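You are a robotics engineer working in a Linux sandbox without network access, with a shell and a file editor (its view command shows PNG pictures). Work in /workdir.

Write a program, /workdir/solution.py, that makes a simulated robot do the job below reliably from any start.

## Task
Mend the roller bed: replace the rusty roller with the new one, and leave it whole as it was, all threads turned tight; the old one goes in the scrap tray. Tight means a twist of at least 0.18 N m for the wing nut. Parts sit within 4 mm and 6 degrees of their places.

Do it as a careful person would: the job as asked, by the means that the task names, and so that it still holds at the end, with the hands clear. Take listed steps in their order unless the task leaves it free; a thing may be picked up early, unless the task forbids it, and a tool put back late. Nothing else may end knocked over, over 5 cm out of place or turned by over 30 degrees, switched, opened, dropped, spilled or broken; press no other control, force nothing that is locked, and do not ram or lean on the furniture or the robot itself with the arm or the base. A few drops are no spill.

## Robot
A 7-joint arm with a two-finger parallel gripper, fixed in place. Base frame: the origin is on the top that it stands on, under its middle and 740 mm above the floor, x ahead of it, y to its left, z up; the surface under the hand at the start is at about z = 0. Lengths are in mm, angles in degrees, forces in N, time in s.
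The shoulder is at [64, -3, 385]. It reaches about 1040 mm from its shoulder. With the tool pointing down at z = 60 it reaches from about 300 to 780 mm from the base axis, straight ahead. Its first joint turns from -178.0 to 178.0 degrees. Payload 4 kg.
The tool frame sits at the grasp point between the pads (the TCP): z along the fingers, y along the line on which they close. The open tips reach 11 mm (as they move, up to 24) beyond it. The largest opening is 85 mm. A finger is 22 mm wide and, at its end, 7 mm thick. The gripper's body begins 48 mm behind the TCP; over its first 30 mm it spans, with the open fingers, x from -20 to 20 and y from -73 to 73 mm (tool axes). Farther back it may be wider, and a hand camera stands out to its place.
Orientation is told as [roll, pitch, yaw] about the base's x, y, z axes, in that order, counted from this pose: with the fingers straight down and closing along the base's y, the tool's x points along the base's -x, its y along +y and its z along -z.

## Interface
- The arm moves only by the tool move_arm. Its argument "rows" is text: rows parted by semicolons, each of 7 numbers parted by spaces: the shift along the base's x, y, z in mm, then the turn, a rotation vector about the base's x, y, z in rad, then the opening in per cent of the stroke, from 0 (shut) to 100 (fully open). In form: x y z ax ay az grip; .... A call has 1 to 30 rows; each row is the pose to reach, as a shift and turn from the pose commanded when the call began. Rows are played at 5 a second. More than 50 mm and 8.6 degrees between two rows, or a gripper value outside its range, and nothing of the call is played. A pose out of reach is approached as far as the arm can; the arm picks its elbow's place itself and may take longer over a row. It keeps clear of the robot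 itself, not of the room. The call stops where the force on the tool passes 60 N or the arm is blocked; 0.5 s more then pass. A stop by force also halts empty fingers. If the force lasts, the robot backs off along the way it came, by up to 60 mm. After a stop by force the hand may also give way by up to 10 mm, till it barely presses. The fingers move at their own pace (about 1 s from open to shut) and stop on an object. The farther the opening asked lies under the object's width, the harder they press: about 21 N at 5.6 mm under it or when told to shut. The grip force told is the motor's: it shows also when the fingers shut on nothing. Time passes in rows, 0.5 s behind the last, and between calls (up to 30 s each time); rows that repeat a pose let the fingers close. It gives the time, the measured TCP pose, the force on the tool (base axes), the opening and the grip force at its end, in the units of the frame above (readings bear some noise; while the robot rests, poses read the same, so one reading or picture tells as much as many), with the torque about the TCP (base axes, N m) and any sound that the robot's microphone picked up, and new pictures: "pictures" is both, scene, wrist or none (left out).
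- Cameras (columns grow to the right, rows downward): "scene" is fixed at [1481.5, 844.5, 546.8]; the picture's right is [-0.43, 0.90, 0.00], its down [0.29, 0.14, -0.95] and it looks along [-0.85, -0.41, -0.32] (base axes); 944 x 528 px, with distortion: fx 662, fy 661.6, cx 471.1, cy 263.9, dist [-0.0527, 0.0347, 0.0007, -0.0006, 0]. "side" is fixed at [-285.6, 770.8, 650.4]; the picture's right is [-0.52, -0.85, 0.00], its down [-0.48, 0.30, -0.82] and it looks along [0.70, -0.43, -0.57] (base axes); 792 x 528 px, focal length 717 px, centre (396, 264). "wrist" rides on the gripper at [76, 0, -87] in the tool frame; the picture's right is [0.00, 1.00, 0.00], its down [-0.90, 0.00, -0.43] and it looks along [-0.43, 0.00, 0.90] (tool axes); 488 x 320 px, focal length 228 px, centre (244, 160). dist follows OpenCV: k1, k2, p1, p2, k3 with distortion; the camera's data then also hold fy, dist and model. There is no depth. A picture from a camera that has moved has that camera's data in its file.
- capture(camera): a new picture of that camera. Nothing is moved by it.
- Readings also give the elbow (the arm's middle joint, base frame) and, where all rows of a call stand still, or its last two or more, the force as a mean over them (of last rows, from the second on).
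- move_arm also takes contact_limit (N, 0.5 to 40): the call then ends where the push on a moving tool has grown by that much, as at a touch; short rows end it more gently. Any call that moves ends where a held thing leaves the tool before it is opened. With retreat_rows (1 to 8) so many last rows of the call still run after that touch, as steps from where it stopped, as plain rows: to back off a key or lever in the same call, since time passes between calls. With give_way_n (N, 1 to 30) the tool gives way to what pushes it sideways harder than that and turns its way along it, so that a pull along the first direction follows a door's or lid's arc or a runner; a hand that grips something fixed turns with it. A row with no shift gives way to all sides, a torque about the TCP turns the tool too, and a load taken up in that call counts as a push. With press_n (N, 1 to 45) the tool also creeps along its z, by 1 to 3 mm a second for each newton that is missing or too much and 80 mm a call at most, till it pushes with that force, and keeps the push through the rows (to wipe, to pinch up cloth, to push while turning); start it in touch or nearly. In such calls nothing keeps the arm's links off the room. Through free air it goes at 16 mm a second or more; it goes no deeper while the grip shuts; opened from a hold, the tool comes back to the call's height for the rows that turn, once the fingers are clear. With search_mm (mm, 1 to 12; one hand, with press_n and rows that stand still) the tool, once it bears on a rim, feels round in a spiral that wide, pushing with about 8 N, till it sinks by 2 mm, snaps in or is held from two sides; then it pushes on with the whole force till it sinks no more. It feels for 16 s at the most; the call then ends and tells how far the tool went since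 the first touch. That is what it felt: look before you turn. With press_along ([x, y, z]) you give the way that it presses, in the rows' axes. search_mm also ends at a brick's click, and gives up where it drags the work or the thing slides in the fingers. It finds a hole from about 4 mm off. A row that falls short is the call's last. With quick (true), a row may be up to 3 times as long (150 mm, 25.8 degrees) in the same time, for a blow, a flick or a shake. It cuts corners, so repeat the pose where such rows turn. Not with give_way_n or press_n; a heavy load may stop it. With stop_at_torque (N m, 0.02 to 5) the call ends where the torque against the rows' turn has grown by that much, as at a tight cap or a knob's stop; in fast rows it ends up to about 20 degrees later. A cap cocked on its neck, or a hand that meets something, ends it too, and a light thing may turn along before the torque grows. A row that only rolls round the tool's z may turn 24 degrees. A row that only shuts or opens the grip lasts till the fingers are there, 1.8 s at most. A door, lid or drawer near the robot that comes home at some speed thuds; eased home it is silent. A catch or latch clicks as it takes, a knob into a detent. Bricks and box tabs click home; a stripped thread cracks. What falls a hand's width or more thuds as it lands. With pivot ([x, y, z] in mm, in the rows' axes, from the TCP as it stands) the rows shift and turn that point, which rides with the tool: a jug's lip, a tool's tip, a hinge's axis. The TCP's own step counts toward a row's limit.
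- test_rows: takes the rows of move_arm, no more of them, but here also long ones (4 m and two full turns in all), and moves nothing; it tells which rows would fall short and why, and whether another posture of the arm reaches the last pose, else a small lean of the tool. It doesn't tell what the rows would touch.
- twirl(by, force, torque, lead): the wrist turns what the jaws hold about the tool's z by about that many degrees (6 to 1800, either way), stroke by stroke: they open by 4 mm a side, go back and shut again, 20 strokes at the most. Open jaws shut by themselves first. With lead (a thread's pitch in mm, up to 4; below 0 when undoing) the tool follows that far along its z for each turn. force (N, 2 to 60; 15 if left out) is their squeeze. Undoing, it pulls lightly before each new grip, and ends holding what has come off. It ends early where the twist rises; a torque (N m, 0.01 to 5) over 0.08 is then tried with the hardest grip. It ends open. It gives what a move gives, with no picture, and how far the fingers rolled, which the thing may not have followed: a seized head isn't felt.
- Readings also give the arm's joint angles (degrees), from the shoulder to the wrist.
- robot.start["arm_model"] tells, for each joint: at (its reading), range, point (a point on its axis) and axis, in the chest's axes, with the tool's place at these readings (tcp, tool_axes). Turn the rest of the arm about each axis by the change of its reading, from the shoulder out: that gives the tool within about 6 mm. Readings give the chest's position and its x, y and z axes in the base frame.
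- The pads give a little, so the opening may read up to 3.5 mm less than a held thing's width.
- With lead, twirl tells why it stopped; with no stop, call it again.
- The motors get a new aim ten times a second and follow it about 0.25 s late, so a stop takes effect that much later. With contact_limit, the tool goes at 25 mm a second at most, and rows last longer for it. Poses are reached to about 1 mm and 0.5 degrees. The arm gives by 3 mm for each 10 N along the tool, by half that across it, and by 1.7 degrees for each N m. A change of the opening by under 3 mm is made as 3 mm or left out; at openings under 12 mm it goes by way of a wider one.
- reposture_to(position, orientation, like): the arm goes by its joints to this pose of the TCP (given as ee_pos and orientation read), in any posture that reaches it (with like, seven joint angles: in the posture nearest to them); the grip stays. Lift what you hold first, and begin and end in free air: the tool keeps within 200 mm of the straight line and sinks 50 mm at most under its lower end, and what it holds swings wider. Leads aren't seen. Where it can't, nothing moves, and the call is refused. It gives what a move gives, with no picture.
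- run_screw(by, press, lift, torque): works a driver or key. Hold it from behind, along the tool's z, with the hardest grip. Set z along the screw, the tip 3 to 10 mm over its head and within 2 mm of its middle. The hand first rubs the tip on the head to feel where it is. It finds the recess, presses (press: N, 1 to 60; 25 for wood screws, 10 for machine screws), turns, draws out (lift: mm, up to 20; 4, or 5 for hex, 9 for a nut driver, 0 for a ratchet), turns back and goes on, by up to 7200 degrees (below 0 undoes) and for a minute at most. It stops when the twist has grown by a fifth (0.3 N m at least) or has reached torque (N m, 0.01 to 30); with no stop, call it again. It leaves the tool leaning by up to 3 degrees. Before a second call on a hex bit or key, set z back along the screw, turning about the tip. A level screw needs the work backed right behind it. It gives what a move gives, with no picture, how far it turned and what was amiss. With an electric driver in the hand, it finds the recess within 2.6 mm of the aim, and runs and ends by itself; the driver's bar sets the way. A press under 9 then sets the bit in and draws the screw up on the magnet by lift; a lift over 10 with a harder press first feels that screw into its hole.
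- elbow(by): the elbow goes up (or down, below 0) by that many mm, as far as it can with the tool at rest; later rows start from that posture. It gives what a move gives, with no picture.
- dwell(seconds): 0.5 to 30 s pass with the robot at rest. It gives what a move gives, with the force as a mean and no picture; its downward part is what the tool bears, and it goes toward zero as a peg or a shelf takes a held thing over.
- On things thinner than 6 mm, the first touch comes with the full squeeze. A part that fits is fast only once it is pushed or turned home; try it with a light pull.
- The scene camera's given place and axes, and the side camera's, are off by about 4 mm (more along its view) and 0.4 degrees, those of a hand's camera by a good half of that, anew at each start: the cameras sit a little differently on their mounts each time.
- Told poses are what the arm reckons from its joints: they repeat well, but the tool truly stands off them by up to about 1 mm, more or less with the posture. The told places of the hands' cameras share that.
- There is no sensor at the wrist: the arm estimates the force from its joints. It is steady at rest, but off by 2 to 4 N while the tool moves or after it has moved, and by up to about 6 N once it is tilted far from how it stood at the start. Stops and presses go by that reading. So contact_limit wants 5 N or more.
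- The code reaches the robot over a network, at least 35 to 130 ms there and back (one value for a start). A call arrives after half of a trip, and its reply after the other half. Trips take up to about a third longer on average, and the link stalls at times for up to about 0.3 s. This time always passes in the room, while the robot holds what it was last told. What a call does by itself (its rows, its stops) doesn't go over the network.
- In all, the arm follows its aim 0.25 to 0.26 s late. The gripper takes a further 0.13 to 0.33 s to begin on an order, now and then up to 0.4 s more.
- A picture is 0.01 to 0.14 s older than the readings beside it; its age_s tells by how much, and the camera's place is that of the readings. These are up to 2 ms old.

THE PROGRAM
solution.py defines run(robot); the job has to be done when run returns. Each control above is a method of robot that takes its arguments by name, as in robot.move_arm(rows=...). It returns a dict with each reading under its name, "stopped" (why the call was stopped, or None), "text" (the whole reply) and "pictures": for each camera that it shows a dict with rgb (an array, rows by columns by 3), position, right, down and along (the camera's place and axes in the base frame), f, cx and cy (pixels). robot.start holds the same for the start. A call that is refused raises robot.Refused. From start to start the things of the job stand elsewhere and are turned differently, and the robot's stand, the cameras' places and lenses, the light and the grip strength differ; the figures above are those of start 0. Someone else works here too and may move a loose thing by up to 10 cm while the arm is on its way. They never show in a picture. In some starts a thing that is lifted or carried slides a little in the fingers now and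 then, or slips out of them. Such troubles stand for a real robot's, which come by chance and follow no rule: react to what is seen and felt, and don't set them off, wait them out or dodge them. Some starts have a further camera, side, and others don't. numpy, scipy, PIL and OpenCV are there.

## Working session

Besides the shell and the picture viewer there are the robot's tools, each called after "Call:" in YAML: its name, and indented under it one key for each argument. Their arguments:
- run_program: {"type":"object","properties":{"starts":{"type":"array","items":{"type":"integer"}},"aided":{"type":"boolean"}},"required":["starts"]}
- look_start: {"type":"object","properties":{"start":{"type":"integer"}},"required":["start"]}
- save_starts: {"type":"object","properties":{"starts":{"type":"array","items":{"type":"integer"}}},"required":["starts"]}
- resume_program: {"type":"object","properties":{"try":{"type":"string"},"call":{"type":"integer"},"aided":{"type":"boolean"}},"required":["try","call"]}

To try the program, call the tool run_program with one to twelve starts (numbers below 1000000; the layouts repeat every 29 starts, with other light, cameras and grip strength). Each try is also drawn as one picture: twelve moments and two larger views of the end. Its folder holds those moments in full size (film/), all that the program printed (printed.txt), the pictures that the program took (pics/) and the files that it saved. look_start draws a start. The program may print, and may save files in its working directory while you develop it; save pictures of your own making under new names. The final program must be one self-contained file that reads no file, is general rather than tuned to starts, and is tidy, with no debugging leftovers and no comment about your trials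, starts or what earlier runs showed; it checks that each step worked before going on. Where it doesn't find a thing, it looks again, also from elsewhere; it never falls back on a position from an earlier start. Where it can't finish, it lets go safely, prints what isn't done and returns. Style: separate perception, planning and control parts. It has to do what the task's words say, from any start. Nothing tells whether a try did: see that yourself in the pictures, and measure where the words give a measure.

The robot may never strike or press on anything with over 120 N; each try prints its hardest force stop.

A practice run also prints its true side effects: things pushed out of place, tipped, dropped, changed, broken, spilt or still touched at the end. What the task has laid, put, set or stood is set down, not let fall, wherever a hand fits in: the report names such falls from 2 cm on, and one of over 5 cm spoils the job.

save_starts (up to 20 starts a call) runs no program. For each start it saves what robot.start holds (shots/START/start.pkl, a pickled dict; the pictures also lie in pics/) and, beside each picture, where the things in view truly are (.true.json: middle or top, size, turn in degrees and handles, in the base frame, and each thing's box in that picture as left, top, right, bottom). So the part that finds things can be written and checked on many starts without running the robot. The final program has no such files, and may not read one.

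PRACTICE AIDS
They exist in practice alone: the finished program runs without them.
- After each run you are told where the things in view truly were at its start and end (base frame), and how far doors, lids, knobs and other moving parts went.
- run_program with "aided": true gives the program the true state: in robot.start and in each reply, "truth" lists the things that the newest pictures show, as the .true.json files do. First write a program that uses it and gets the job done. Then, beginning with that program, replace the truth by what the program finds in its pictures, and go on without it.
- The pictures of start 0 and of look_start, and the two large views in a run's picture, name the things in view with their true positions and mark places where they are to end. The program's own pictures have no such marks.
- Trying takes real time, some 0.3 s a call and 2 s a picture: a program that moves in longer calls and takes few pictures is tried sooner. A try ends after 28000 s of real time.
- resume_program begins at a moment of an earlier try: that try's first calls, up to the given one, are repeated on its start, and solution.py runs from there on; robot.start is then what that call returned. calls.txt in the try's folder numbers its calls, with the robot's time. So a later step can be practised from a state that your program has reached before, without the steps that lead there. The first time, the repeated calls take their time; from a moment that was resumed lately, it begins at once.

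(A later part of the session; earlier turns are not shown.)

```bash
cd /workdir && cat src/00_head.py src/05_shapes.py src/10_view.py
```

```text
"""Mend the roller bed: swap the rusty roller for the new one and rebuild the bed.

Perception finds the things in the pictures, planning chooses grips, parking places
and paths, control moves the arm, and the job strings the steps together.
Lengths are in mm, angles in degrees, and everything is in the robot's base frame
unless it is said to be in a thing's own frame.
"""
import copy
import functools
import itertools
from dataclasses import dataclass

import cv2
import numpy as np
from scipy import ndimage
from scipy.spatial.transform import Rotation


class Trouble(Exception):
    """A step cannot be done."""


class Setback(Trouble):
    """A step went wrong, but may be tried again."""


class Blocked(Setback):
    """The hand does not get where it should."""


class Lost(Setback):
    """A thing is not where it should be, on the bench or in the hand."""

    def __init__(self, thing):
        super().__init__(f"the {thing.kind.name} is not where it should be")
        thing.lost = True


# ======================================================================================
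# Geometry
# ======================================================================================

def turn(axis, degrees):
    """Rotation matrix about the axis 'x', 'y' or 'z'."""
    return Rotation.from_euler(axis, degrees, degrees=True).as_matrix()


def wrap(degrees, period=360.0):
    return (degrees + period / 2) % period - period / 2


def unit(vector):
    return vector / np.linalg.norm(vector, axis=-1, keepdims=True)


def grid(xs, ys, zs):
    """All combinations of the given coordinates, as rows."""
    return np.stack(np.meshgrid(xs, ys, zs, indexing="ij"), -1).reshape(-1, 3).astype(float)


def disc(centre, radius, step):
    """Grid points on the bench around a centre."""
    offsets = np.arange(-radius, radius + 1, step)
    points = grid(offsets, offsets, [0])
    return points[np.linalg.norm(points, axis=1) <= radius] + (centre[0], centre[1], 0)


def with_yaws(centres, yaws):
    """Level poses, as rows of x, y and yaw."""
    return np.column_stack([np.repeat(centres[:, :2], len(yaws), 0), np.tile(yaws, len(centres))])


def placed(poses, points):
    """Points of a thing's frame for each of many level poses."""
    c, s = np.cos(np.radians(poses[:, 2:])), np.sin(np.radians(poses[:, 2:]))
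    x, y, z = points.T
    return np.stack([poses[:, :1] + c * x - s * y, poses[:, 1:2] + s * x + c * y, z + 0 * c], -1)


class Pose:
    """A frame: its origin p and its axes, the columns of R."""

    def __init__(self, p=(0, 0, 0), R=None):
        self.p = np.array(p, float)
        self.R = np.eye(3) if R is None else np.array(R, float)

    @staticmethod
    def flat(x, y, yaw, z=0.0):
        return Pose((x, y, z), turn("z", yaw))

    @property
    def yaw(self):
        return float(np.degrees(np.arctan2(self.R[1, 0], self.R[0, 0])))

    @property
    def tilt(self):
        return float(np.degrees(np.arccos(np.clip(self.R[2, 2], -1, 1))))

    def __call__(self, points):
        return np.asarray(points, float) @ self.R.T + self.p

    def __matmul__(self, other):
        return Pose(self(other.p), self.R @ other.R)

    def inverse(self):
        return Pose(-self.R.T @ self.p, self.R.T)

    def local(self, points):
        return (np.asarray(points, float) - self.p) @ self.R

    def shifted(self, shift):
        return Pose(self.p + shift, self.R)

    def raised(self, height):
        return self.shifted((0, 0, height))

    def at_height(self, z):
        return self.raised(z - self.p[2])

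    def backed(self, distance):
        """This frame moved back along its own z."""
        return self.shifted(-distance * self.R[:, 2])

    def turned(self, axis, degrees):
        """This frame turned about one of its own axes."""
        return Pose(self.p, self.R @ turn(axis, degrees))

    def swung(self, point, spin):
        """This frame turned about a point by a rotation matrix."""
        return Pose(point + spin @ (self.p - point), spin @ self.R)

    def nudged(self, change):
        """This frame moved in its own axes by three shifts and three turns."""
        return self @ Pose(change[:3], Rotation.from_rotvec(np.radians(change[3:])).as_matrix())

    def toward(self, other, share):
        spin = Rotation.from_matrix(self.R.T @ other.R).as_rotvec()
        return Pose(self.p + share * (other.p - self.p), self.R @ Rotation.from_rotvec(share * spin).as_matrix())

    def distance(self, other):
        return float(np.linalg.norm(other.p - self.p))

    def angle(self, other):
        return float(np.degrees(Rotation.from_matrix(other.R @ self.R.T).magnitude()))

    def near(self, other, distance, angle):
        return self.distance(other) < distance and self.angle(other) < angle


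class Box:
    """A box between two corners of a frame."""

    def __init__(self, low, high, frame=Pose()):
        self.low, self.high, self.frame = np.minimum(low, high) * 1.0, np.maximum(low, high) * 1.0, frame

    @staticmethod
    def standing(length, width, top, x=0.0, y=0.0, foot=0.0):
        return Box((x - length / 2, y - width / 2, foot), (x + length / 2, y + width / 2, top))

    def points(self, count=2):
        """A lattice through the box; by default its corners."""
        return self.frame(grid(*np.linspace(self.low, self.high, count).T))


def moved(boxes, pose):
    return [Box(box.low, box.high, pose @ box.frame) for box in boxes]


class Solids:
    """Boxes, stacked for quick tests."""

    def __init__(self, boxes):
        self.centres = np.array([box.frame((box.low + box.high) / 2) for box in boxes])
        self.axes = np.array([box.frame.R for box in boxes])
        self.halves = np.array([(box.high - box.low) / 2 for box in boxes])

    def hold(self, points):
        """Which of the points lie within these boxes."""
        local = np.einsum("pfi,fia->pfa", points[:, None] - self.centres, self.axes)
        return (np.abs(local) < self.halves).all(-1).any(-1)

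    def gap(self, pose, fixed):
        """The least gap between these boxes, riding on a pose, and fixed ones; below 0 if they meet."""
        axes = pose.R @ self.axes
        apart = fixed.centres - pose(self.centres)[:, None]
        cosines = np.abs(axes.transpose(0, 2, 1)[:, None] @ fixed.axes)
        own = np.abs(apart @ axes) - self.halves[:, None] - np.einsum("mfab,fb->mfa", cosines, fixed.halves)
        other = (np.abs(np.einsum("mfi,fib->mfb", apart, fixed.axes)) - fixed.halves
                 - np.einsum("mfab,ma->mfb", cosines, self.halves))
        return float(np.maximum(own.max(-1), other.max(-1)).min())


# ======================================================================================
# The shapes of the things. The bed's frame has x along the guides, its origin on the
# bench. A part's frame has x along it; its origin is under its middle, a roller's in it.
# ======================================================================================

RAIL_Y, RAIL_TOP, PIN_X, PIN_TOP = 95.0, 54.0, 132.5, 70.0
GUIDE_SIZE, BRIDGE_SIZE = (300.0, 24.0, 28.0), (216.0, 32.0, 30.0)
PIN_HOLE_RADIUS, STUD_HOLE_RADIUS = 4.5, 5.15
GUIDE_TOP = RAIL_TOP + GUIDE_SIZE[2]
BRIDGE_TOP = GUIDE_TOP + BRIDGE_SIZE[2]
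STUD_TOP, THREAD_TOP, PITCH = 127.0, 119.7, 1.25
SLOTS_X, SLOT_Z = (-96.0, -32.0, 32.0, 96.0), 47.0
ROLLER_RADIUS, ROLLER_BODY, ROLLER_LENGTH = 19.0, 156.0, 200.0
NUT_SIZE, HUB_TOP, WING_HALF, WING_TIP_Z = (40.0, 17.0, 21.7), 10.8, 1.9, 14.7
FOOT_RADIUS, HUB_RADIUS, BORE_RADIUS = 8.3, 6.8, 3.5
REST_SIZE = (130.0, 70.0, 8.0)
TRAY_SIZE, TRAY_FLOOR = (260.0, 130.0, 40.0), 4.0
LEAFLET_WIDTH, LEAFLET_DEPTH, LEAFLET_SHEET, LEAFLET_LEAN = 420.0, 193.0, 300.0, 27.7

# Seen from the side: the corners (x, z) of the half at x > 0, from the foot up.
GUIDE_PROFILE = [(0, 0), (150, 0), (150, 28), (0, 28)]
BRIDGE_PROFILE = [(0, 18), (82, 18), (82, 0), (108, 0), (108, 30), (0, 30)]
NUT_PROFILE = [(0, 0), (8.3, 0), (8, 2), (17.5, 6), (20, 12), (20, 17.5), (17.5, 21.7), (13.8, 21.7), (6.5, 11), (0, 11)]

FRAME_BOXES = ([Box.standing(GUIDE_SIZE[0], GUIDE_SIZE[1], RAIL_TOP, y=y) for y in (-RAIL_Y, RAIL_Y)]
               + [Box.standing(34, 274, 12, x=x) for x in (-127, 127)]
               + [Box.standing(8, 8, STUD_TOP, y=y) for y in (-RAIL_Y, RAIL_Y)]
               + [Box.standing(8, 8, PIN_TOP, x, y) for x in (-PIN_X, PIN_X) for y in (-RAIL_Y, RAIL_Y)])
ROLLER_BOXES = [Box.standing(ROLLER_BODY + 4, 2 * ROLLER_RADIUS, ROLLER_RADIUS, foot=-ROLLER_RADIUS),
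                Box.standing(ROLLER_LENGTH, 10, 5, foot=-5)]
REST_BOXES = [Box.standing(*REST_SIZE)] + [Box.standing(17, 62, 20, x=x) for x in (-56.5, 56.5)]
TRAY_BOXES = ([Box.standing(TRAY_SIZE[0], 5, TRAY_SIZE[2], y=side * (TRAY_SIZE[1] - 5) / 2) for side in (-1, 1)]
              + [Box.standing(5, TRAY_SIZE[1], TRAY_SIZE[2], x=end * (TRAY_SIZE[0] - 5) / 2) for end in (-1, 1)]
              + [Box.standing(*TRAY_SIZE[:2], TRAY_FLOOR)])
LEAFLET_BOXES = [Box((-LEAFLET_WIDTH / 2, 0, 0), (LEAFLET_WIDTH / 2, 6, LEAFLET_SHEET), Pose(R=turn("x", -LEAFLET_LEAN))),
                 Box.standing(LEAFLET_WIDTH, LEAFLET_DEPTH - 100, 190, y=LEAFLET_DEPTH / 2 + 50)]
STAND_BOXES = [Box.standing(240, 436, 97, foot=55), Box.standing(230, 230, 55),
               Box.standing(70, 70, 900, y=150), Box.standing(110, 110, 420, x=60)]


def tip_reach(opening):
    """How far the finger tips stand beyond the TCP."""
    return float(np.interp(opening, (0, 24, 38, 50, 68, 85), (24, 24, 22.5, 20.5, 16.5, 11)))


def finger_boxes(opening):
    """The fingers and their links, in the tool's frame."""
    half, tip = opening / 2, tip_reach(opening)
    boxes = [Box((-20, -58 - half / 3, -95), (20, 58 + half / 3, tip - 75))]
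    for side in (-1, 1):
        boxes += [Box((-11, side * half, tip - 14), (11, side * (half + 7.5), tip)),
                  Box((-11, side * half, tip - 38), (11, side * (half + 13), tip - 14)),
                  Box((-18, side * (half + 1), tip - 46), (18, side * (half + 22), tip - 38)),
                  Box((-18, side * (half + 1), tip - 75), (18, side * (half + 32), tip - 46))]
    return boxes


def hand_boxes(opening):
    """The fingers, the gripper's body with what is mounted on it, and the wrist."""
    return finger_boxes(opening) + [Box((-20, -30, -76), (20, 30, -48)),
                                    Box((-62, -40, -150), (40, 40, -76)), Box((35, -16, -125), (100, 16, -80)),
                                    Box((0, -48, -170), (88, 48, -135)), Box((-55, -55, -365), (55, 55, -140))]


class Edges:
    """Points on the border of a patch that is bright in a tone, with the border's run and outward way."""

    def __init__(self, tone, points, runs, outs):
        self.tone, self.points = tone, np.asarray(points, float)
        self.runs = np.broadcast_to(runs, self.points.shape).astype(float)
        self.outs = np.broadcast_to(outs, self.points.shape).astype(float)

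    def only(self, keep):
        return Edges(self.tone, self.points[keep], self.runs[keep], self.outs[keep])

    def moved(self, pose):
        return Edges(self.tone, pose(self.points), self.runs @ pose.R.T, self.outs @ pose.R.T)

    def facing_away(self, eye):
        """The part whose side face is hidden from the eye, so that the border is a clean one."""
        return self.only(np.sum(unit(eye - self.points) * self.outs, 1) < 0.03)


def rectangle(tone, length, width, z, corner=3.0):
    """The sides and the ends of a level rectangle."""
    sides = grid(np.linspace(-1, 1, int(length / 4)) * (length / 2 - corner), [-width / 2, width / 2], [z])
    ends = grid([-length / 2, length / 2], np.linspace(-1, 1, int(width / 2.5)) * (width / 2 - corner), [z])
    return [Edges(tone, sides, (1, 0, 0), np.sign(sides) * (0, 1, 0)), Edges(tone, ends, (0, 1, 0), np.sign(ends) * (1, 0, 0))]


def circle(tone, centre, radius, hollow=False, count=16):
    angles = np.arange(count) * 2 * np.pi / count
    rays = np.column_stack([np.cos(angles), np.sin(angles), 0 * angles])
    return Edges(tone, centre + radius * rays, np.cross((0, 0, 1), rays), -rays if hollow else rays)


def bar_outline(tone, size, holes, eye):
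    return ([edges.facing_away(eye) for edges in rectangle(tone, *size)]
            + [circle(tone, (x, 0, size[2]), radius, hollow=True) for x, radius in holes])


def guide_outline(eye):
    return bar_outline("white", GUIDE_SIZE, [(-PIN_X, PIN_HOLE_RADIUS), (0, STUD_HOLE_RADIUS), (PIN_X, PIN_HOLE_RADIUS)], eye)


def bridge_outline(eye):
    return bar_outline("yellow", BRIDGE_SIZE, [(-RAIL_Y, STUD_HOLE_RADIUS), (RAIL_Y, STUD_HOLE_RADIUS)], eye)


def bed_outline(eye):
    """The edges of the whole bed that its nuts and bridge leave free."""
    seat = Pose.flat(0, 0, 90, GUIDE_TOP)
    outline = [edges.moved(seat) for edges in bar_outline("yellow", BRIDGE_SIZE, (), seat.local(eye))]
    for y in (-RAIL_Y, RAIL_Y):
        seat = Pose((0, y, RAIL_TOP))
        outline += [edges.only(np.abs(edges.points[:, 0]) > 35).moved(seat) for edges in guide_outline(seat.local(eye))]
    return outline


def roller_outline(tone, eye):
    """The two sides of a roller and the near halves of its end rims."""
    def rays(angles):
        return np.column_stack([0 * angles, np.sin(angles), np.cos(angles)])

    toward, graze = np.arctan2(eye[1], eye[2]), np.arccos(min(1.0, ROLLER_RADIUS / np.hypot(eye[1], eye[2])))
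    along = grid(np.linspace(-1, 1, 24) * (ROLLER_BODY / 2 - 4), [0], [0])
    arc = rays(toward + np.linspace(-0.7, 0.7, 12) * graze)
    return ([Edges(tone, along + ROLLER_RADIUS * ray, (1, 0, 0), ray) for ray in rays(toward + np.array([-graze, graze]))]
            + [Edges(tone, ROLLER_RADIUS * arc + (end * ROLLER_BODY / 2, 0, 0), np.cross((1, 0, 0), arc), (end, 0, 0))
               for end in (-1, 1)])


def nut_outline(eye):
    """The ring on top of the hub and the tips of the wings."""
    ring = circle("steel", (0, 0, HUB_TOP), HUB_RADIUS, count=24)
    tips = grid([-17, -16, -15, -14, 14, 15, 16, 17], [-WING_HALF, WING_HALF], [NUT_SIZE[2]])
    return [ring.only(np.abs(ring.points[:, 1]) > 2.5), circle("steel", (0, 0, HUB_TOP), BORE_RADIUS, hollow=True),
            Edges("steel", tips, (1, 0, 0), np.sign(tips) * (0, 1, 0))]


def upturned_nut_outline(eye):
    """The ring of the foot and the lower rims of the wings."""
    ring = circle("steel", (0, 0, 0), FOOT_RADIUS, count=24)
    rims = grid([-16, -14.5, -13, -11.5, 11.5, 13, 14.5, 16], [-WING_HALF, WING_HALF], [0])
    rims[:, 2] = np.interp(np.abs(rims[:, 0]), *np.transpose(NUT_PROFILE[2:4]))
    return [ring.only(np.abs(ring.points[:, 1]) > 2.5), circle("steel", (0, 0, 0), BORE_RADIUS, hollow=True),
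            Edges("steel", rims, (1, 0, 0), np.sign(rims) * (0, 1, 0))]


def side_outline(tone, profile, y, step):
    """The border of a part's side face, which lies at this y: its steep stretches, its upper and its lower ones."""
    rows = []
    for (x0, z0), (x1, z1) in zip(profile, profile[1:]):
        length = np.hypot(x1 - x0, z1 - z0)
        count, dx, dz = int(np.ceil(length / min(step, length / 4 + 1))), (x1 - x0) / length, (z1 - z0) / length
        rows += [[(end * (x0 + dx * s), y, z0 + dz * s), (end * dx, 0, dz), (end * dz, 0, -dx)]
                 for s in (np.arange(count) + 0.5) * length / count for end in (-1, 1)]
    edges = Edges(tone, *np.transpose(rows, (1, 0, 2)))
    steep = np.abs(edges.outs[:, 0]) > 0.7
    return [edges.only(steep)] + [edges.only(~steep & (way * edges.outs[:, 2] > 0)) for way in (1, -1)]


def tray_outline(eye):
    return [edges.only(way * edges.outs.sum(1) > 0).facing_away(eye)
            for edges in rectangle("red", *TRAY_SIZE, corner=15) for way in (-1, 1)]


def rest_outline(eye):
    return rectangle("wood", *REST_SIZE)


def leaflet_outline(eye):
    """The foot and the lower sides of the sheet. Its frame lies at the middle of its foot, y to its back."""
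    slope = turn("x", -LEAFLET_LEAN)[:, 2]
    foot = Edges("white", grid(np.linspace(-0.48, 0.48, 40) * LEAFLET_WIDTH, [0], [2]), (1, 0, 0), (0, -1, 0))
    return [foot] + [Edges("white", np.outer(np.linspace(10, 200, 20), slope) + (side * LEAFLET_WIDTH / 2, 0, 0),
                           slope, (side, 0, 0)) for side in (-1, 1)]


@dataclass(frozen=True, eq=False)
class Kind:
    """What things of one sort share. A part that lies on its side is a sort of its own."""
    name: str
    boxes: list
    outline: object
    grain: float                # the step of a search for it
    width: float = 0.0          # between the pads
    grip: tuple = (0, 0, 0)     # the TCP's usual place in its frame
    shifts: tuple = (0,)        # how far from there it may be taken, along its x
    round: bool = False
    symmetric: bool = True      # the same when turned half round
    upright: object = None      # if it lies on its side: the Kind that it is when it stands,
    standing: Pose = None       # and the frame of that Kind in its own

    @property
    def lying_z(self):
        """The height of its frame over what it lies on."""
        return ROLLER_RADIUS if self.round else 0.0

    @property
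    def reach(self):
        """How far it spreads from its frame."""
        return max(np.linalg.norm(box.points()[:, :2], axis=1).max() for box in self.boxes)

    @property
    def core(self):
        """Points well inside its main body."""
        box = self.boxes[0]
        margin = np.minimum(6, (box.high - box.low) / 2)
        return Box(box.low + margin, box.high - margin, box.frame).points(9)

    @property
    def small(self):
        return self.reach < 40


def toppled_bar(kind, tone, profile, width, grip):
    """A bar that lies on its side. It is taken by the upper rims of its top and its underside."""
    _, thickness, height = kind.boxes[0].high - kind.boxes[0].low
    standing = Pose((0, height / 2, thickness / 2), turn("x", 90))
    border = [edges.moved(standing) for edges in side_outline(tone, profile, thickness / 2, 4)]
    arch = border[2].only(np.abs(border[2].points[:, 1]) < height / 2 - 1)
    return Kind(kind.name, moved(kind.boxes, standing), lambda eye: [edges.facing_away(eye) for edges in border] + [arch],
                kind.grain, width, grip, (0, 15, -15, 30), False, not len(arch.points), kind, standing)


def toppled_nut(roll, tilt):
    """A nut that rests on its hub and one wing, or on both wings. It is taken by the wing tips, which lie over its frame."""
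    axes = turn("z", 90) @ turn("y", roll) @ turn("x", tilt)
    hull = np.concatenate([circle("steel", (0, 0, z), 8).points for z in (0, HUB_TOP)]
                          + [grid([-x, x], [-WING_HALF, WING_HALF], [z]) for x, z in NUT_PROFILE]) @ axes.T
    standing = Pose((-WING_TIP_Z * axes[0, 2], 0, -hull[:, 2].min()), axes)
    border = side_outline("steel", NUT_PROFILE, WING_HALF, 1.5)
    wings = [edges.only(np.abs(edges.points[:, 0]) > FOOT_RADIUS) for edges in border]
    foot_line = border[2].only(border[2].points[:, 2] == 0)

    def outline(eye):
        groups = upturned_nut_outline(eye)
        if tilt < 150:
            groups = wings + (groups[:2] if unit(standing.local(eye))[2] < -0.3 else [foot_line])
        return [edges.moved(standing) for edges in groups]

    return Kind(NUT.name, [Box(hull.min(0) + standing.p, hull.max(0) + standing.p)], outline,
                NUT.grain, 39.4, (0, 0, 23), (0,), False, False, NUT, standing)


NUT = Kind("wing nut", [Box.standing(*NUT_SIZE)], nut_outline, 2.2, 16.7, (0, 0, 26))
GUIDE = Kind("side guide", [Box.standing(*GUIDE_SIZE)], guide_outline, 7, 24, (0, 0, 30), (0, 25, -25, 50))
BRIDGE = Kind("bridge", [Box.standing(*BRIDGE_SIZE)], bridge_outline, 9, 32, (16, 0, 32), (0, 20, -32, -52))
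NEW_ROLLER, RUSTY_ROLLER = (
    Kind(name, ROLLER_BOXES, functools.partial(roller_outline, tone), 11, 38, (4, 0, 10), (0, 12, 24, 36, 48), True)
    for name, tone in (("new roller", "steel"), ("rusty roller", "rust")))
TRAY = Kind("scrap tray", TRAY_BOXES, tray_outline, 20)
REST = Kind("roller rest", REST_BOXES, rest_outline, 8)
LEAFLET = Kind("leaflet", LEAFLET_BOXES, leaflet_outline, 20, symmetric=False)
TOPPLED = {NUT: [toppled_nut(-17, 90), toppled_nut(17, 90), toppled_nut(0, 118), toppled_nut(0, 179)],
           GUIDE: [toppled_bar(GUIDE, "white", GUIDE_PROFILE, 28, (0, 0, 41))],
           BRIDGE: [toppled_bar(BRIDGE, "yellow", BRIDGE_PROFILE, 12, (0, -9, 44))]}


@dataclass(eq=False)
class Thing:
    """One thing of the job: where it is, where it belongs on the bed and where it is to wait."""
    kind: Kind
    pose: Pose
    seat: Pose = None
    parking: Pose = None
    lost: bool = False

    @property
    def boxes(self):
        return moved(self.kind.boxes, self.pose)

    @property
    def seated(self):
        return self.pose is self.seat


# ======================================================================================
# Perception: pictures
# ======================================================================================

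def ramp(value, low, high):
    return np.clip((value - low) / (high - low), 0.0, 1.0)


def band(value, low, high, soft):
    return ramp(value, low - soft, low) * ramp(value, high + soft, high)


def read(image, pixels):
    """Values of an image at pixels; those of its border outside it."""
    flat = pixels.reshape(-1, 2).astype(np.float32)
    padded = np.pad(flat, ((0, 1024 - len(flat) % 1024), (0, 0))).reshape(-1, 1024, 2)
    values = cv2.remap(image, padded, None, cv2.INTER_LINEAR, borderMode=cv2.BORDER_REPLICATE)
    return values.reshape((-1,) + image.shape[2:])[:len(flat)].reshape(pixels.shape[:-1] + image.shape[2:])


class View:
    """A picture with its camera. `mount` corrects the told place of the camera.

    `cover` holds for each pixel the height up to which known things hide what lies that way.
    """

    TONES = {"white": [(0.1, 0.3, 0.6)], "yellow": [(0.5, 0.5, -1.0)], "steel": [(-0.6, 0.3, 1.0)],
             "rust": [(2.5, -1.5, -1.0), (0.0, 10.0, -10.0)], "wood": [(1.5, -0.6, -0.9)], "red": [(1.0, -0.7, -0.3)]}
    OPEN, HIDDEN = -50.0, 5000.0

    def __init__(self, picture, mount=np.zeros(6)):
        self.rgb = np.asarray(picture["rgb"], np.float32) / 255
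        axes = np.column_stack([picture[k] for k in ("right", "down", "along")])
        self.told = Pose(picture["position"], Rotation.from_matrix(axes).as_matrix())
        self.set_mount(mount)
        self.focal = np.array([picture["f"], picture.get("fy", picture["f"])])
        self.centre = np.array([picture["cx"], picture["cy"]]) - 0.5
        self.dist = np.array(picture["dist"], float)[:5] if "dist" in picture else None
        inside = np.full(np.subtract(self.rgb.shape[:2], 2), self.OPEN, np.float32)
        self.cover = np.pad(inside, 1, constant_values=self.HIDDEN)
        self._tones, self._colours = {}, {}

    def set_mount(self, mount):
        self.mount, self.camera = mount, self.told.nudged(mount)

    def behind(self, boxes, wholly=False):
        """This view with boxes in the way, which hide what is not higher than they are, or else all."""
        view = copy.copy(self)
        view.cover = self.cover.copy()
        for points in sorted((box.points(5) for box in boxes), key=lambda points: points[:, 2].max()):
            top = self.HIDDEN if wholly else points[:, 2].max() + 3
            points = points[self.camera.local(points)[:, 2] > 10]
            if len(points):
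                cv2.fillConvexPoly(view.cover, cv2.convexHull(np.round(self.project(points)).astype(np.int32)), top)
        view.cover = np.maximum(view.cover, self.cover)
        return view

    def project(self, points):
        """Pixels of points; those behind the camera land far outside the picture."""
        q = self.camera.local(points)
        depth = np.where(q[..., 2] > 1, q[..., 2], np.nan)
        x, y = q[..., 0] / depth, q[..., 1] / depth
        if self.dist is not None:
            k1, k2, p1, p2, k3 = self.dist
            r2 = x * x + y * y
            gain = 1 + r2 * (k1 + r2 * (k2 + r2 * k3))
            x, y = (x * gain + 2 * p1 * x * y + p2 * (r2 + 2 * x * x),
                    y * gain + p1 * (r2 + 2 * y * y) + 2 * p2 * x * y)
        pixels = np.stack([x, y], -1) * self.focal + self.centre
        return np.clip(np.nan_to_num(pixels, nan=-1e4), -1e4, 1e4)

    def on_plane(self, pixels, z):
        """Where the rays of pixels meet a level plane."""
        xy = (np.asarray(pixels, float).reshape(-1, 2) - self.centre) / self.focal
        if self.dist is not None:
            xy = cv2.undistortPoints(xy[:, None], np.eye(3), self.dist)[:, 0]
        rays = np.column_stack([xy, np.ones(len(xy))]) @ self.camera.R.T
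        return self.camera.p + rays * (z - self.camera.p[2]) / np.minimum(rays[:, 2:], -1e-3)

    def sample(self, image, points):
        return read(image, self.project(points))

    def sees(self, points):
        return self.sample(self.cover, points) < points[..., 2]

    def tone(self, name):
        """A grey picture in which things of one kind stand out bright: the least of some mixes of red, green and blue."""
        if name not in self._tones:
            self._tones[name] = np.min([self.rgb @ np.float32(weights) for weights in self.TONES[name]], 0)
        return self._tones[name]

    def colour(self, name):
        """How well each pixel has a named colour, from 0 to 1."""
        if not self._colours:
            hue, sat, val = cv2.split(cv2.cvtColor(cv2.GaussianBlur(self.rgb, (0, 0), 0.7), cv2.COLOR_RGB2HSV))
            hue = wrap(hue)
            self._colours.update(yellow=band(hue, 36, 58, 6) * ramp(sat, 0.3, 0.45) * ramp(val, 0.2, 0.35),
                                 rust=band(hue, 8, 28, 5) * ramp(sat, 0.45, 0.58) * ramp(val, 0.1, 0.18),
                                 white=ramp(sat, 0.25, 0.15) * ramp(val, 0.45, 0.65))
        return self._colours[name].astype(np.float32)


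def colour_share(views, name, points):
    """For sets of points (last but one axis), the mean of a colour in the view that shows most of it."""
    return np.max([(view.sample(view.colour(name), points) * view.sees(points)).mean(-1) for view in views], 0)


def blobs(mask, least):
    """Pixel lists (column, row) of the connected patches of a mask, largest first."""
    count, labels, stats, _ = cv2.connectedComponentsWithStats(mask.astype(np.uint8))
    order = sorted(range(1, count), key=lambda i: -stats[i, cv2.CC_STAT_AREA])
    return [np.argwhere(labels == i)[:, ::-1] for i in order if stats[i, cv2.CC_STAT_AREA] >= least]
```

```bash
cd /workdir && cat src/20_plan.py
```

```text
# ======================================================================================
# Planning: reach, room and paths
# ======================================================================================

TOOL_DOWN = np.diag([-1.0, 1.0, -1.0])
SHOULDER, UPPER_ARM, FOREARM, WRIST_TO_TCP = np.array([60.0, 0.0, 385.0]), 420.0, 314.0, 309.5
EASY_REACH, MOST_REACH, MOST_WRIST_ANGLE, MOST_LEAN = 700.0, 722.0, 135.0, 64.0
FAR_OUT = 730.0         # beyond this the arm brakes badly on its way down
HOVER, HIGH_UP = 45.0, 370.0


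def bearing(point):
    return float(np.degrees(np.arctan2(point[1] - SHOULDER[1], point[0] - SHOULDER[0])))


def hand_down(point, heading):
    """The tool pointing down, with its camera side toward `heading`."""
    return Pose(point, turn("z", heading + 180) @ TOOL_DOWN)


def wrist_angle(tool):
    """About how far the last joint stands from the middle of its range."""
    return wrap(tool.yaw - bearing(tool.p))


def wrist_place(tool):
    """Where the wrist is as seen from the shoulder, and how near the robot's body lets it come there."""
    wrist = tool.backed(WRIST_TO_TCP).p
    return wrist - SHOULDER, float(np.interp(bearing(wrist), (45, 115, 150, 180), (262, 330, 330, 300)))


def wrist_joints(tool):
    """How the wrist stands while the elbow is up: its roll, its bend and the turn of the hand."""
    wrist = wrist_place(tool)[0]
    reach = np.linalg.norm(wrist)
    fold = np.arccos(np.clip((reach ** 2 + FOREARM ** 2 - UPPER_ARM ** 2) / (2 * reach * FOREARM), -1, 1))
    slope = np.degrees(np.arctan2(np.hypot(*wrist[:2]), -wrist[2]) - fold)
    R = (turn("z", bearing(wrist + SHOULDER)) @ turn("y", -slope) @ hand_down(wrist, 0).R).T @ tool.R
    return np.degrees([np.arctan2(R[1, 2], -R[0, 2]), np.arccos(np.clip(R[2, 2], -1, 1)), np.arctan2(R[2, 1], R[2, 0])])


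def straightened(tool):
    """The hand brought upright by the shortest turn."""
    axis = np.cross(tool.R[:, 2], (0, 0, -1))
    return tool.swung(tool.p, Rotation.from_rotvec(axis / np.sinc(1 - tool.tilt / 180)).as_matrix())


def strain(tool):
    """How hard a pose is for the arm: 0 if easy, infinite if it is out of reach."""
    wrist, least = wrist_place(tool)
    reach, out, angle = np.linalg.norm(wrist), np.hypot(*wrist[:2]), abs(wrist_angle(tool))
    if out < least or reach > MOST_REACH or angle > MOST_WRIST_ANGLE:
        return np.inf
    return 0.5 * max(0.0, reach - EASY_REACH) + 0.3 * max(0.0, least + 30 - out) + 0.5 * max(0.0, angle - 100)


def leans(tool):
    """Whether the hand leans so far that the arm, left to itself, would drop its elbow."""
    return tool.tilt < 160


def may_flip_wrist(tool):
    """Low near the base the wrist passes through its straight position; with the elbow aside it comes out flipped."""
    return np.hypot(*wrist_place(tool)[0][:2]) < 440 and tool.p[2] < 200


def within_reach(tool):
    """A pose, shifted in or out as far as the arm needs."""
    wrist, least = wrist_place(tool)
    out = np.hypot(*wrist[:2])
    wanted = np.clip(out, least - 5, np.sqrt(max((MOST_REACH + 5) ** 2 - wrist[2] ** 2, least ** 2)))
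    return tool.shifted(wrist * (1, 1, 0) * (wanted / out - 1))


SIGHT_LINE = Solids([Box((-3, -3, 15), (3, 3, 115), Pose((0, 0, 12), turn("y", 142)))])     # from the pads to the camera
FOREARM_ROOM = Solids([Box.standing(170, 170, 100)])                                        # over the wrist


class World:
    """What is known of the work place."""

    def __init__(self):
        self.bed = self.bench = None
        self.fixed, self.things, self.blocked = list(STAND_BOXES), [], []

    def boxes(self, *without):
        return self.fixed + [box for thing in self.things if thing not in without for box in thing.boxes]

    def leeway(self, points):
        """How far points lie within the strip along the bed that the wrist keeps to. Tall things may stand behind the bench."""
        return 340 - np.abs(self.bed.local(points)[..., 1])

    def obstacles(self, *without):
        """All that the hand has to keep clear of, the bench top included."""
        return Solids(self.boxes(*without) + [Box.standing(4000, 4000, 0, foot=-100)])


def line(start, end, step=30.0):
    """Poses along a straight move."""
    count = int(max(1, np.ceil(start.distance(end) / step), np.ceil(start.angle(end) / 7)))
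    return [start.toward(end, k / count) for k in range(1, count + 1)]


def arc(start, end, step=30.0, bulge=0.0):
    """Poses along a move around the shoulder that turns the wrist the way its range allows."""
    swing = wrap(bearing(end.p) - bearing(start.p))
    spin = swing + wrist_angle(end) - wrist_angle(start)

    def swung(pose, around, about):
        return Pose(SHOULDER + turn("z", around) @ (pose.p - SHOULDER), turn("z", about) @ pose.R)

    rest = swung(end, -swing, -spin)
    radius = max(np.linalg.norm((pose.p - SHOULDER)[:2]) for pose in (start, end))
    length = np.hypot(start.distance(rest), np.radians(swing) * radius) + 2.5 * abs(bulge)
    count = int(max(1, np.ceil(length / step), np.ceil((abs(spin) + start.angle(rest)) / 7)))
    aside = bulge * np.cross((0, 0, 1), end.p - start.p) / max(start.distance(end), 100)
    return [within_reach(swung(start.toward(rest, t), swing * t, spin * t).shifted(aside * np.sin(np.pi * t)))
            for t in np.arange(1, count + 1) / count]


def sweep(start, end, step, bulge):
    """An arc; made with the hand upright if the leaning hand would bring the wrist near straight, where it flips."""
    poses = arc(start, end, step, bulge)
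    if leans(start) or leans(end):
        bends = [wrist_joints(pose)[1] for pose in [start] + poses]
        if min(bends) < min(30, bends[0], bends[-1]) - 3:
            first, last = straightened(start), straightened(end)
            poses = line(start, first) + arc(first, last, step, bulge) + line(last, end)
    return [within_reach(pose) for pose in poses]


def cheapest(options, extra):
    """Of (cost, option) pairs, the one whose cost with the dearer test `extra` is least; (inf, None) if none will do."""
    best, least = None, np.inf
    for cost, option in sorted(options, key=lambda pair: pair[0]):
        if cost >= least:
            break
        cost += extra(option)
        if cost < least:
            best, least = option, cost
    return least, best


def tightness(gap, least, easy):
    """The cost of a gap: 0 from `easy` on, infinite below `least`."""
    return np.inf if gap < least else 4.0 * max(0.0, easy - gap)


def plan_route(start, end, riding, obstacles):
    """The legs of a low and free way from one pose to another: up, across and down; short ones if the hand leans far."""
    riding = Solids(riding)
    wanted = np.clip(min(riding.gap(start, obstacles), riding.gap(end, obstacles)) - 0.5, 4, 10)

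    def across(height, bulge, step):
        return sweep(start.at_height(height), end.at_height(height), step, bulge)

    def extra(way):
        poses = [within_reach(start.at_height(way[0]))] + across(*way, 12)
        return 10 * tightness(min(riding.gap(pose, obstacles) for pose in poses), 0, wanted)

    low = max(start.p[2], end.p[2])
    _, way = cheapest([(rise + 0.5 * abs(bulge), (low + rise, bulge)) for rise in range(0, max(int(440 - low), 1), 10)
                       for bulge in (0, -50, 50, -100, 100)], extra)
    if way is None:
        raise Blocked("there is no free way for the hand")
    top_start, top_end = start.at_height(way[0]), end.at_height(way[0])
    down = line(top_end, end, 30 if np.linalg.norm((end.p - SHOULDER)[:2]) < FAR_OUT else 6)
    legs = [(start, top_start, line(start, top_start)), (top_start, top_end, across(*way, 30)), (top_end, end, down)]
    legs = [[within_reach(pose) for pose in poses] for begin, finish, poses in legs if not begin.near(finish, 0.2, 0.1)]
    if min(start.tilt, end.tilt) < 135:
        legs = [leg[i:i + 4] for leg in legs for i in range(0, len(leg), 4)]
    return legs


def free_height(world, thing, pose):
    """How far over a pose a thing is free of all else, such as a stud that runs through it."""
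    body, obstacles = Solids(thing.kind.boxes), world.obstacles(thing)
    return next((height for height in np.arange(35.0, 140.0, 2.0) if body.gap(pose.raised(height), obstacles) > 5), HOVER)


def open_above(body, pose, obstacles):
    """Whether a body can come straight down to a pose."""
    return all(body.gap(pose.raised(height), obstacles) > 3 for height in (20, 45, 70, 95, 130))


def plan_look(point, distance, heading, riding, obstacles):
    """A pose from which the hand camera sees a point, with the hand as near in line with `heading` as may be."""
    options, riding = [], Solids(riding)
    outward = turn("z", bearing(point))
    for spin, lean, more in itertools.product(range(-180, 180, 30), (0, -12, 12, -24, -36), (0, 40, 80, 130, 200)):
        axes = outward @ turn("y", lean) @ outward.T @ hand_down(point, heading + spin).R
        tool = Pose(point, axes).backed(distance + more)
        options.append((0.2 * abs(wrap(spin, 180)) + 0.02 * abs(wrist_angle(tool)) + 2 * abs(lean) + 0.5 * more + strain(tool), tool))
    return cheapest(options, lambda tool: tightness(riding.gap(tool, obstacles), 12, 12))[1]


# ======================================================================================
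# Planning: grips and places
# ======================================================================================

@dataclass
class Grip:
    """A way to take a thing: its pose, turned as its symmetry allows, and its pose in the tool's frame."""
    pose: Pose
    hold: Pose
    opening: float

    @property
    def tool(self):
        return self.pose @ self.hold.inverse()


def usual_hold(kind, flip=0, along=0.0, higher=0.0, pitch=0.0):
    """A thing's pose in the tool's frame; `flip` is 180 for the hand the other way round."""
    x, y, z = np.add(kind.grip, (along, 0, higher))
    return hand_down((-x if flip and kind.symmetric else x, y, z), flip).turned("y", pitch).inverse()


def leaning_holds(kind):
    """(cost, hold) for a toppled nut, with its wing tips in the lower corners of the pads.

    The hand leans one way to take it, and ends leaning the other way when the nut is to stand.
    It can lean less far to its camera's side.
    """
    holds = []
    for cost, flip, way, last_lean in ((0, 180, 1, 42), (40, 0, -1, 55)):
        tool = hand_down((0, 0, 0), flip).turned("y", way * (kind.standing.tilt - release_tilt(kind) - last_lean))
        corner = np.array([-11.0 * way, 0, tip_reach(kind.width)])
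        shift = -tool(corner + (3.5 * way, 0, -3.3))[0], 0, -tool(corner)[2]
        holds.append((cost, tool.shifted(shift).inverse()))
    return holds


def release_tilt(kind):
    """The tilt at which a toppled part is let go to stand up. A nut that is upside down gets only to its side in one go."""
    return max(30.0, kind.standing.tilt - 90)


def usual_opening(kind):
    return kind.width + (14 if kind.round else 18)


def rolled(kind, pose):
    """(cost, pose) for the poses of a thing that differ only by a roller's turn about its axis."""
    return [(1.5 * abs(roll), pose.turned("x", roll)) for roll in (range(-39, 40, 3) if kind.round else [0])]


def alike(kind, pose):
    """(cost, pose) for the poses in which a thing looks the same. Bars keep their way round if they can."""
    flips = [(0, pose)] + [(250 if kind in (GUIDE, BRIDGE) else 10, pose.turned("z", 180))] * kind.symmetric
    return [(cost + more, other) for cost, flipped in flips for more, other in rolled(kind, flipped)]


def level(kind, pose):
    """A roller's pose with its frame turned upright about its axis."""
    return pose.turned("x", -np.degrees(np.arctan2(pose.R[2, 1], pose.R[2, 2]))) if kind.round else pose


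def hand_cost(tool, opening, obstacles):
    """The cost of bringing the open hand to a pose along its axis. Its boxes are generous, so at a pinch they may touch."""
    hand = Solids(hand_boxes(opening))
    room = min(hand.gap(tool.backed(back), obstacles) + 0.1 * back for back in (0, 15, 30, HOVER))
    return tightness(room, -2.5, 5.0) + 100 * max(0.0, 1.0 - room)


def leaning_cost(world, tool, obstacles):
    """The cost of leaning the hand far: for the room that the forearm needs and for the ranges of the wrist's joints."""
    wrist = tool.backed(WRIST_TO_TCP).p
    joints = np.unwrap([wrist_joints(at) for at in line(straightened(tool).raised(HOVER), tool)], period=360, axis=0)
    return (tightness(FOREARM_ROOM.gap(Pose(wrist), obstacles), 0, 30) + tightness(world.leeway(wrist), 0, 60)
            + tightness(joints[:, 1].min(), 12, 30) + tightness(185 - np.abs(joints).max(), 0, 35))


def taking_cost(world, tool, opening, obstacles):
    """The cost of a tool pose for taking something, but for the arm's strain."""
    cost = hand_cost(tool, opening, obstacles)
    return cost + (leaning_cost(world, tool, obstacles) if cost < np.inf and tool.tilt < 150 and tool.p[2] < 28 else 0)


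def usual_holds(kind, shifts):
    """(cost, hold) for the ways to hold a thing with the hand about upright."""
    return [(1.5 * abs(askew) + abs(along) * (1 if kind.round else 4) + higher * (2 if kind.round else 20) + 2.5 * abs(pitch),
             usual_hold(kind, flip, along, higher, pitch).turned("z", askew))
            for flip, askew, along, higher, pitch in itertools.product(
                (0, 180), (0, -15, 15, -30, 30) if kind is NUT else (0,), shifts,
                (0, 5) if kind.round else (0, 2.5), (0, -10, 10, -20, 20))]


def plan_grip(world, thing, onward):
    """The best free grip of a thing, or None. `onward(hold)` is the cost of what is to follow."""
    kind, obstacles, options, later = thing.kind, world.obstacles(thing), [], {}
    holds = usual_holds(kind, (0,) if thing.seated else kind.shifts) + (leaning_holds(kind) if kind.upright is NUT else [])
    for cost, hold in holds:
        for more, pose in rolled(kind, thing.pose):
            tool = pose @ hold.inverse()
            more += strain(tool) + strain(tool.backed(HOVER))
            options += [(cost + more + 2 * less, Grip(pose, hold, usual_opening(kind) - less)) for less in (0, 4, 8)]

    def extra(grip):
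        cost = taking_cost(world, grip.tool, grip.opening, obstacles) + 60 * (SIGHT_LINE.gap(grip.tool, obstacles) < 0)
        if cost < np.inf and grip.hold not in later:
            later[grip.hold] = min(400.0, onward(grip.hold))
        return cost + later.get(grip.hold, 0.0)

    return cheapest(options, extra)[1]


def plan_setting(world, thing, hold, goal):
    """The cost and the pose, alike to `goal`, in which a held thing is best set down."""
    obstacles, tool = world.obstacles(thing), hold.inverse()
    options = [(cost + strain(pose @ tool) + strain((pose @ tool).raised(70)), pose) for cost, pose in alike(thing.kind, goal)]
    return cheapest(options, lambda pose: hand_cost(pose @ tool, thing.kind.width + 10, obstacles))


def free_places(world, thing, kind, near, boxes, step, yaws):
    """(cost, level pose) for the places on the bench that have room for a thing.

    They are to be near, and the way there is to lead over bare bench, where a slip does no harm.
    """
    bench, bed = world.bench, moved([Box.standing(GUIDE_SIZE[0], 2 * RAIL_Y, RAIL_TOP)], world.bed)
    room, edge = bench.room_map(boxes + bed), bench.distance_map(bench.top)
    unsafe = ((bench.room_map(world.boxes(thing) + bed) < 20) | (edge < 35)).astype(np.float32)
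    centres = disc(world.bed.p, bench.REACH - 40, step)
    centres = centres[(read(room, bench.cells(centres)) > 15) & (read(edge, bench.cells(centres)) > 20)]
    ways = near.p + (centres - near.p)[:, None] * np.linspace(0, 1, 24)[:, None]
    far = np.linalg.norm((centres - near.p)[:, :2], axis=1) * (1 + 2.5 * read(unsafe, bench.cells(ways)).mean(1))
    far += 2 * np.maximum(0, 80 - world.leeway(centres))
    poses = with_yaws(centres, near.yaw + yaws)
    half = np.max([box.points().max(0) for box in kind.boxes], 0)
    spine = bench.cells(placed(poses, grid(np.linspace(-1, 1, 13) * (half[0] - half[1] / 2), [0], [0])))
    spare_room, spare_edge = (read(distances, spine).min(1) - half[1] for distances in (room, edge))
    bare = read(bench.bare.astype(np.float32), spine).mean(1)
    costs = (np.add.outer(far, 0.6 * np.abs(yaws)).ravel()
             + 4 * np.maximum(0, 32 - spare_room) + 4 * np.maximum(0, 50 - spare_edge) + 400 * (1 - bare))
    fit = (spare_room > 7) & (spare_edge > 12) & (bare > 0.6)
    return [(cost, (*row, kind.lying_z)) for cost, row in zip(costs[fit], poses[fit])]


def places_on_bed(world, kind, near):
    """(cost, level pose) for a side guide that lies across the outer rollers, or the bridge across the guides."""
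    poses = [Pose.flat(end * x, 0, 90, GUIDE_TOP) for x in range(45, 116, 10) for end in (-1, 1) if kind is BRIDGE]
    for first, last, shift in grid(range(-60, 61, 15), range(-60, 61, 15), range(-32, 33, 16)) if kind is GUIDE else ():
        yaw = np.degrees(np.arctan2(last - first, SLOTS_X[-1] - SLOTS_X[0]))
        poses.append(Pose.flat(0, (first + last) / 2, yaw, SLOT_Z + ROLLER_RADIUS) @ Pose((shift, 0, 0)))
    poses = [(300 + 2 * abs(wrap(pose.yaw, 90)), world.bed @ pose.turned("z", flip)) for pose in poses for flip in (0, 180)]
    return [(cost + pose.distance(near), (*pose.p[:2], pose.yaw, pose.p[2])) for cost, pose in poses]


def retaking_cost(world, kind, pose, obstacles, holds=None):
    """The cost of taking a thing from a pose in one of some holds; by default with the hand upright."""
    tools = [(cost, pose @ hold.inverse()) for cost, hold in holds or [(0, usual_hold(kind, flip)) for flip in (0, 180)]]
    return cheapest([(cost + strain(tool) + strain(tool.raised(90)), tool) for cost, tool in tools],
                    lambda tool: taking_cost(world, tool, usual_opening(kind) - 4, obstacles))[0]


def plan_freeing(world, thing):
    """For a thing that lies too close to others: any Grip of it, and the tool's way that draws it into the open."""
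    kind, obstacles, grips = thing.kind, world.obstacles(thing), []
    corners = np.concatenate([box.points() for box in kind.boxes])
    centre = corners.mean(0) * (1, 1, 0) if kind.small else np.multiply(kind.grip, (0, 1, 0))
    heights = (10, 16) if kind.round else np.maximum(corners[:, 2].max() + np.array([4, 11]), 26)
    shifts = (0, -4, 4, -8, 8) if kind.small else np.linspace(-0.65, 0.65, 13) * kind.reach
    for yaw, along, height, pitch, spare in itertools.product(
            range(0, 360, 15 if kind.small else 180), shifts, heights, (0, -12, 12, -24, 24), (12, 5)):
        tool = hand_down(centre + turn("z", yaw) @ (along, 0, height), yaw).turned("y", pitch)
        width = np.ptp(tool.local(corners)[:, 1]) if kind.small else kind.width
        cost = 40 * abs(along) / kind.reach + 3 * height + abs(pitch) - 3 * spare + 100
        grips.append((cost + strain(thing.pose @ tool), Grip(thing.pose, tool.inverse(), width + spare)))
    _, grip = cheapest(grips, lambda grip: hand_cost(grip.tool, grip.opening, obstacles))
    if grip is None or thing.pose.p[2] > kind.lying_z + 20:
        return None, None
    start, edge = grip.tool.raised(3), world.bench.distance_map(world.bench.top)
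    riding = Solids(hand_boxes(grip.opening) + moved(kind.boxes, grip.hold))
    least = min(riding.gap(start, obstacles), 2) - 0.5

    def extra(pose):
        end = (pose @ grip.hold.inverse()).raised(3)
        if strain(end) == np.inf or any(riding.gap(at, obstacles) < least for at in line(start, end, 8)):
            return np.inf
        return 2 * retaking_cost(world, kind, pose, obstacles) + tightness(float(read(edge, world.bench.cells(pose.p))), 20, 45)

    _, pose = cheapest([(np.linalg.norm(shift) + abs(spin) / 3, thing.pose.shifted(shift).turned("z", spin))
                        for shift in disc((0, 0), 96, 8) for spin in ((0, -45, 45, -90, 90) if kind.small else (0,))], extra)
    return grip, pose and (pose @ grip.hold.inverse()).raised(3)


def plan_parking(world, thing, near, holds):
    """A place on the bench where a thing, in one of the holds, can be set down; None if there is none.

    It leaves room for the others and for the hand at each of them.
    """
    kind, others = thing.kind, [other for other in world.things if other is not thing]
    waiting = [box for other in others if other.parking for box in moved(other.kind.boxes, other.parking)]
    hands = Solids([box for other in others if other.kind.width for pose in (other.pose, other.parking) if pose
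                    for box in moved(finger_boxes(usual_opening(other.kind)), pose @ usual_hold(other.kind).inverse())])
    boxes = world.boxes(*([] if thing.seated else [thing])) + waiting + world.blocked
    obstacles, on_the_way = Solids(boxes), world.obstacles(*[other for other in world.things if other.seated], thing)
    body, hand = Solids(kind.boxes), Solids(hand_boxes(usual_opening(kind)))
    tools = [(cost, hold.inverse(), Solids(hand_boxes(kind.width) + moved(kind.boxes, hold))) for cost, hold in holds]

    def extra(row):
        pose, least = Pose.flat(*row), np.inf
        for cost, tool, riding in tools:
            there = pose @ tool
            cost += 2 * strain(there)
            if cost >= least or strain(there.raised(130)) == np.inf:
                continue
            if body.gap(pose, hands) < 5 or not open_above(body, pose, obstacles):
                break
            cost += tightness(min(hand.gap(at, obstacles) for at in (there, there.raised(HOVER))), 6, 20)
            if cost < least and thing.seated:
                way = arc((near.at_height(STUD_TOP + 10) @ tool), there.raised(STUD_TOP + 10), 25)
                cost += 150 * any(riding.gap(at, on_the_way) < 5 for at in way)
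            least = min(least, cost)
        if kind.upright and least < np.inf:
            least += 2 * retaking_cost(world, kind, pose, obstacles, kind.small and leaning_holds(kind))
        return least

    step, yaws = (8, np.arange(-120, 121, 30 if kind is NUT else 7.5)) if thing.seated else (16, np.arange(-180, 180, 15))
    _, best = cheapest(free_places(world, thing, kind, near, boxes, step, yaws), extra)
    return best and Pose.flat(*best)


def plan_waiting(world, bars, nuts):
    """Choose where the parts that are to come off the bed will wait; the long ones first, in an order that leaves room for all."""
    for order in itertools.permutations(bars):
        for thing in bars + nuts:
            thing.parking = None
        for thing in list(order) + nuts:
            holds = [(8 * abs(pitch), usual_hold(thing.kind, flip, pitch=pitch)) for flip in (0, 180) for pitch in (0, -20, 20)]
            holds = [(cost + strain(thing.pose @ hold.inverse()), hold) for cost, hold in holds]
            thing.parking = plan_parking(world, thing, thing.pose, [pair for pair in holds if pair[0] < np.inf])
            if thing.parking is None:
                break
        else:
            return
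    raise Trouble("there is no room on the bench for the parts")


def tipping_hold(kind, hold):
    """For a toppled part in the hand: where it will stand, in the tool's frame, if let go well past its tipping point."""
    down = unit(-kind.standing.R[2] * (1, 1, 0))
    spin = Rotation.from_rotvec(np.radians(release_tilt(kind)) * np.cross((0, 0, 1), down)).as_matrix()
    return hold @ kind.standing @ Pose().swung(kind.upright.boxes[0].high[1] * down, spin).inverse()


def tipping_drop(kind, hold):
    """How far over the bench a toppled part still is when the leaning hand gets down to it."""
    hand = moved(hand_boxes(kind.width), tipping_hold(kind, hold).inverse())
    return max(0.0, -min(box.points()[:, 2].min() for box in hand))


def tipping_cost(kind, hold):
    """Infinite if a toppled part cannot be stood up in this hold."""
    if tipping_hold(kind, hold).tilt < 180 - MOST_LEAN:
        return np.inf
    return tightness(-tipping_drop(kind, hold), -8 if kind.small else -2, 0)


def drawn_back(tool):
    """A leaning hand, moved level away from what it held."""
    return tool.shifted(-30 * tool.R[:, 2] * (1, 1, 0))


def plan_tipping(world, thing, hold):
    """Where a toppled part in this hold is to stand up, and the tool's pose for that; None if there is no room."""
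    kind, upright, boxes = thing.kind, thing.kind.upright, world.boxes(thing) + world.blocked
    near, obstacles = thing.pose @ kind.standing, Solids(boxes)
    body, hand = Solids(upright.boxes), Solids(hand_boxes(kind.width + 7))
    height = max(1.5, tipping_drop(kind, hold)) if kind.small else 0.0
    tools = [Pose.flat(0, 0, flip, height) @ tipping_hold(kind, hold.turned("z", flip)).inverse()
             for flip in (0, 180)[:1 + kind.symmetric]]

    def extra(option):
        pose = Pose.flat(*option[0])
        tool, over = pose @ option[1], 10.0 * (pose.p[2] > 0)
        cost = strain(tool) + strain(drawn_back(tool)) + strain(drawn_back(tool).raised(110))
        if cost == np.inf or body.gap(pose.raised(over), obstacles) < 7 or not open_above(body, pose, obstacles):
            return np.inf
        cost += tightness(min(hand.gap(at.raised(up), obstacles) for at in (tool, drawn_back(tool)) for up in (over, HOVER)), 6, 20)
        if cost < np.inf:
            cost += leaning_cost(world, drawn_back(tool), obstacles)
        return cost + (retaking_cost(world, upright, pose, obstacles) if cost < np.inf else 0)

    places = free_places(world, thing, upright, near, boxes, 12, np.arange(-180, 180, 10)) + places_on_bed(world, upright, near)
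    _, best = cheapest([(cost, (row, tool)) for cost, row in places for tool in tools], extra)
    return best and (Pose.flat(*best[0]), Pose.flat(*best[0]) @ best[1])


def plan_scrapping(world, roller, hold, tray):
    """The cost and the pose in which a held roller is let go in the tray, as low as the leaning hand allows."""
    hand, body, tool = Solids(hand_boxes(roller.kind.width + 8)), Solids(ROLLER_BOXES), hold.inverse()
    obstacles, around, walls = world.obstacles(roller), Solids(world.boxes(roller, tray)), Solids(tray.boxes[:4])
    options = []
    for along, across, yaw in itertools.product((0, -8, 8, -16, 16, -22, 22), range(-32, 33, 8), (0, -10, 10)):
        goal = tray.pose @ Pose.flat(along, across, yaw, TRAY_FLOOR + ROLLER_RADIUS)
        cost = abs(along) + 0.5 * abs(across) + 2 * abs(yaw) + tightness(body.gap(goal, walls), 2.5, 12)
        if cost < np.inf and open_above(body, goal, around):
            options += [(cost + more + strain(pose @ tool) + strain((pose @ tool).raised(HOVER)), pose)
                        for more, pose in alike(roller.kind, goal)]
    options = [(cost + 4 * lift, pose.raised(lift)) for cost, pose in options if cost < np.inf for lift in range(0, 18, 2)]
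    return cheapest(options, lambda pose: tightness(hand.gap(pose @ tool, obstacles), 1.5, 3))
```

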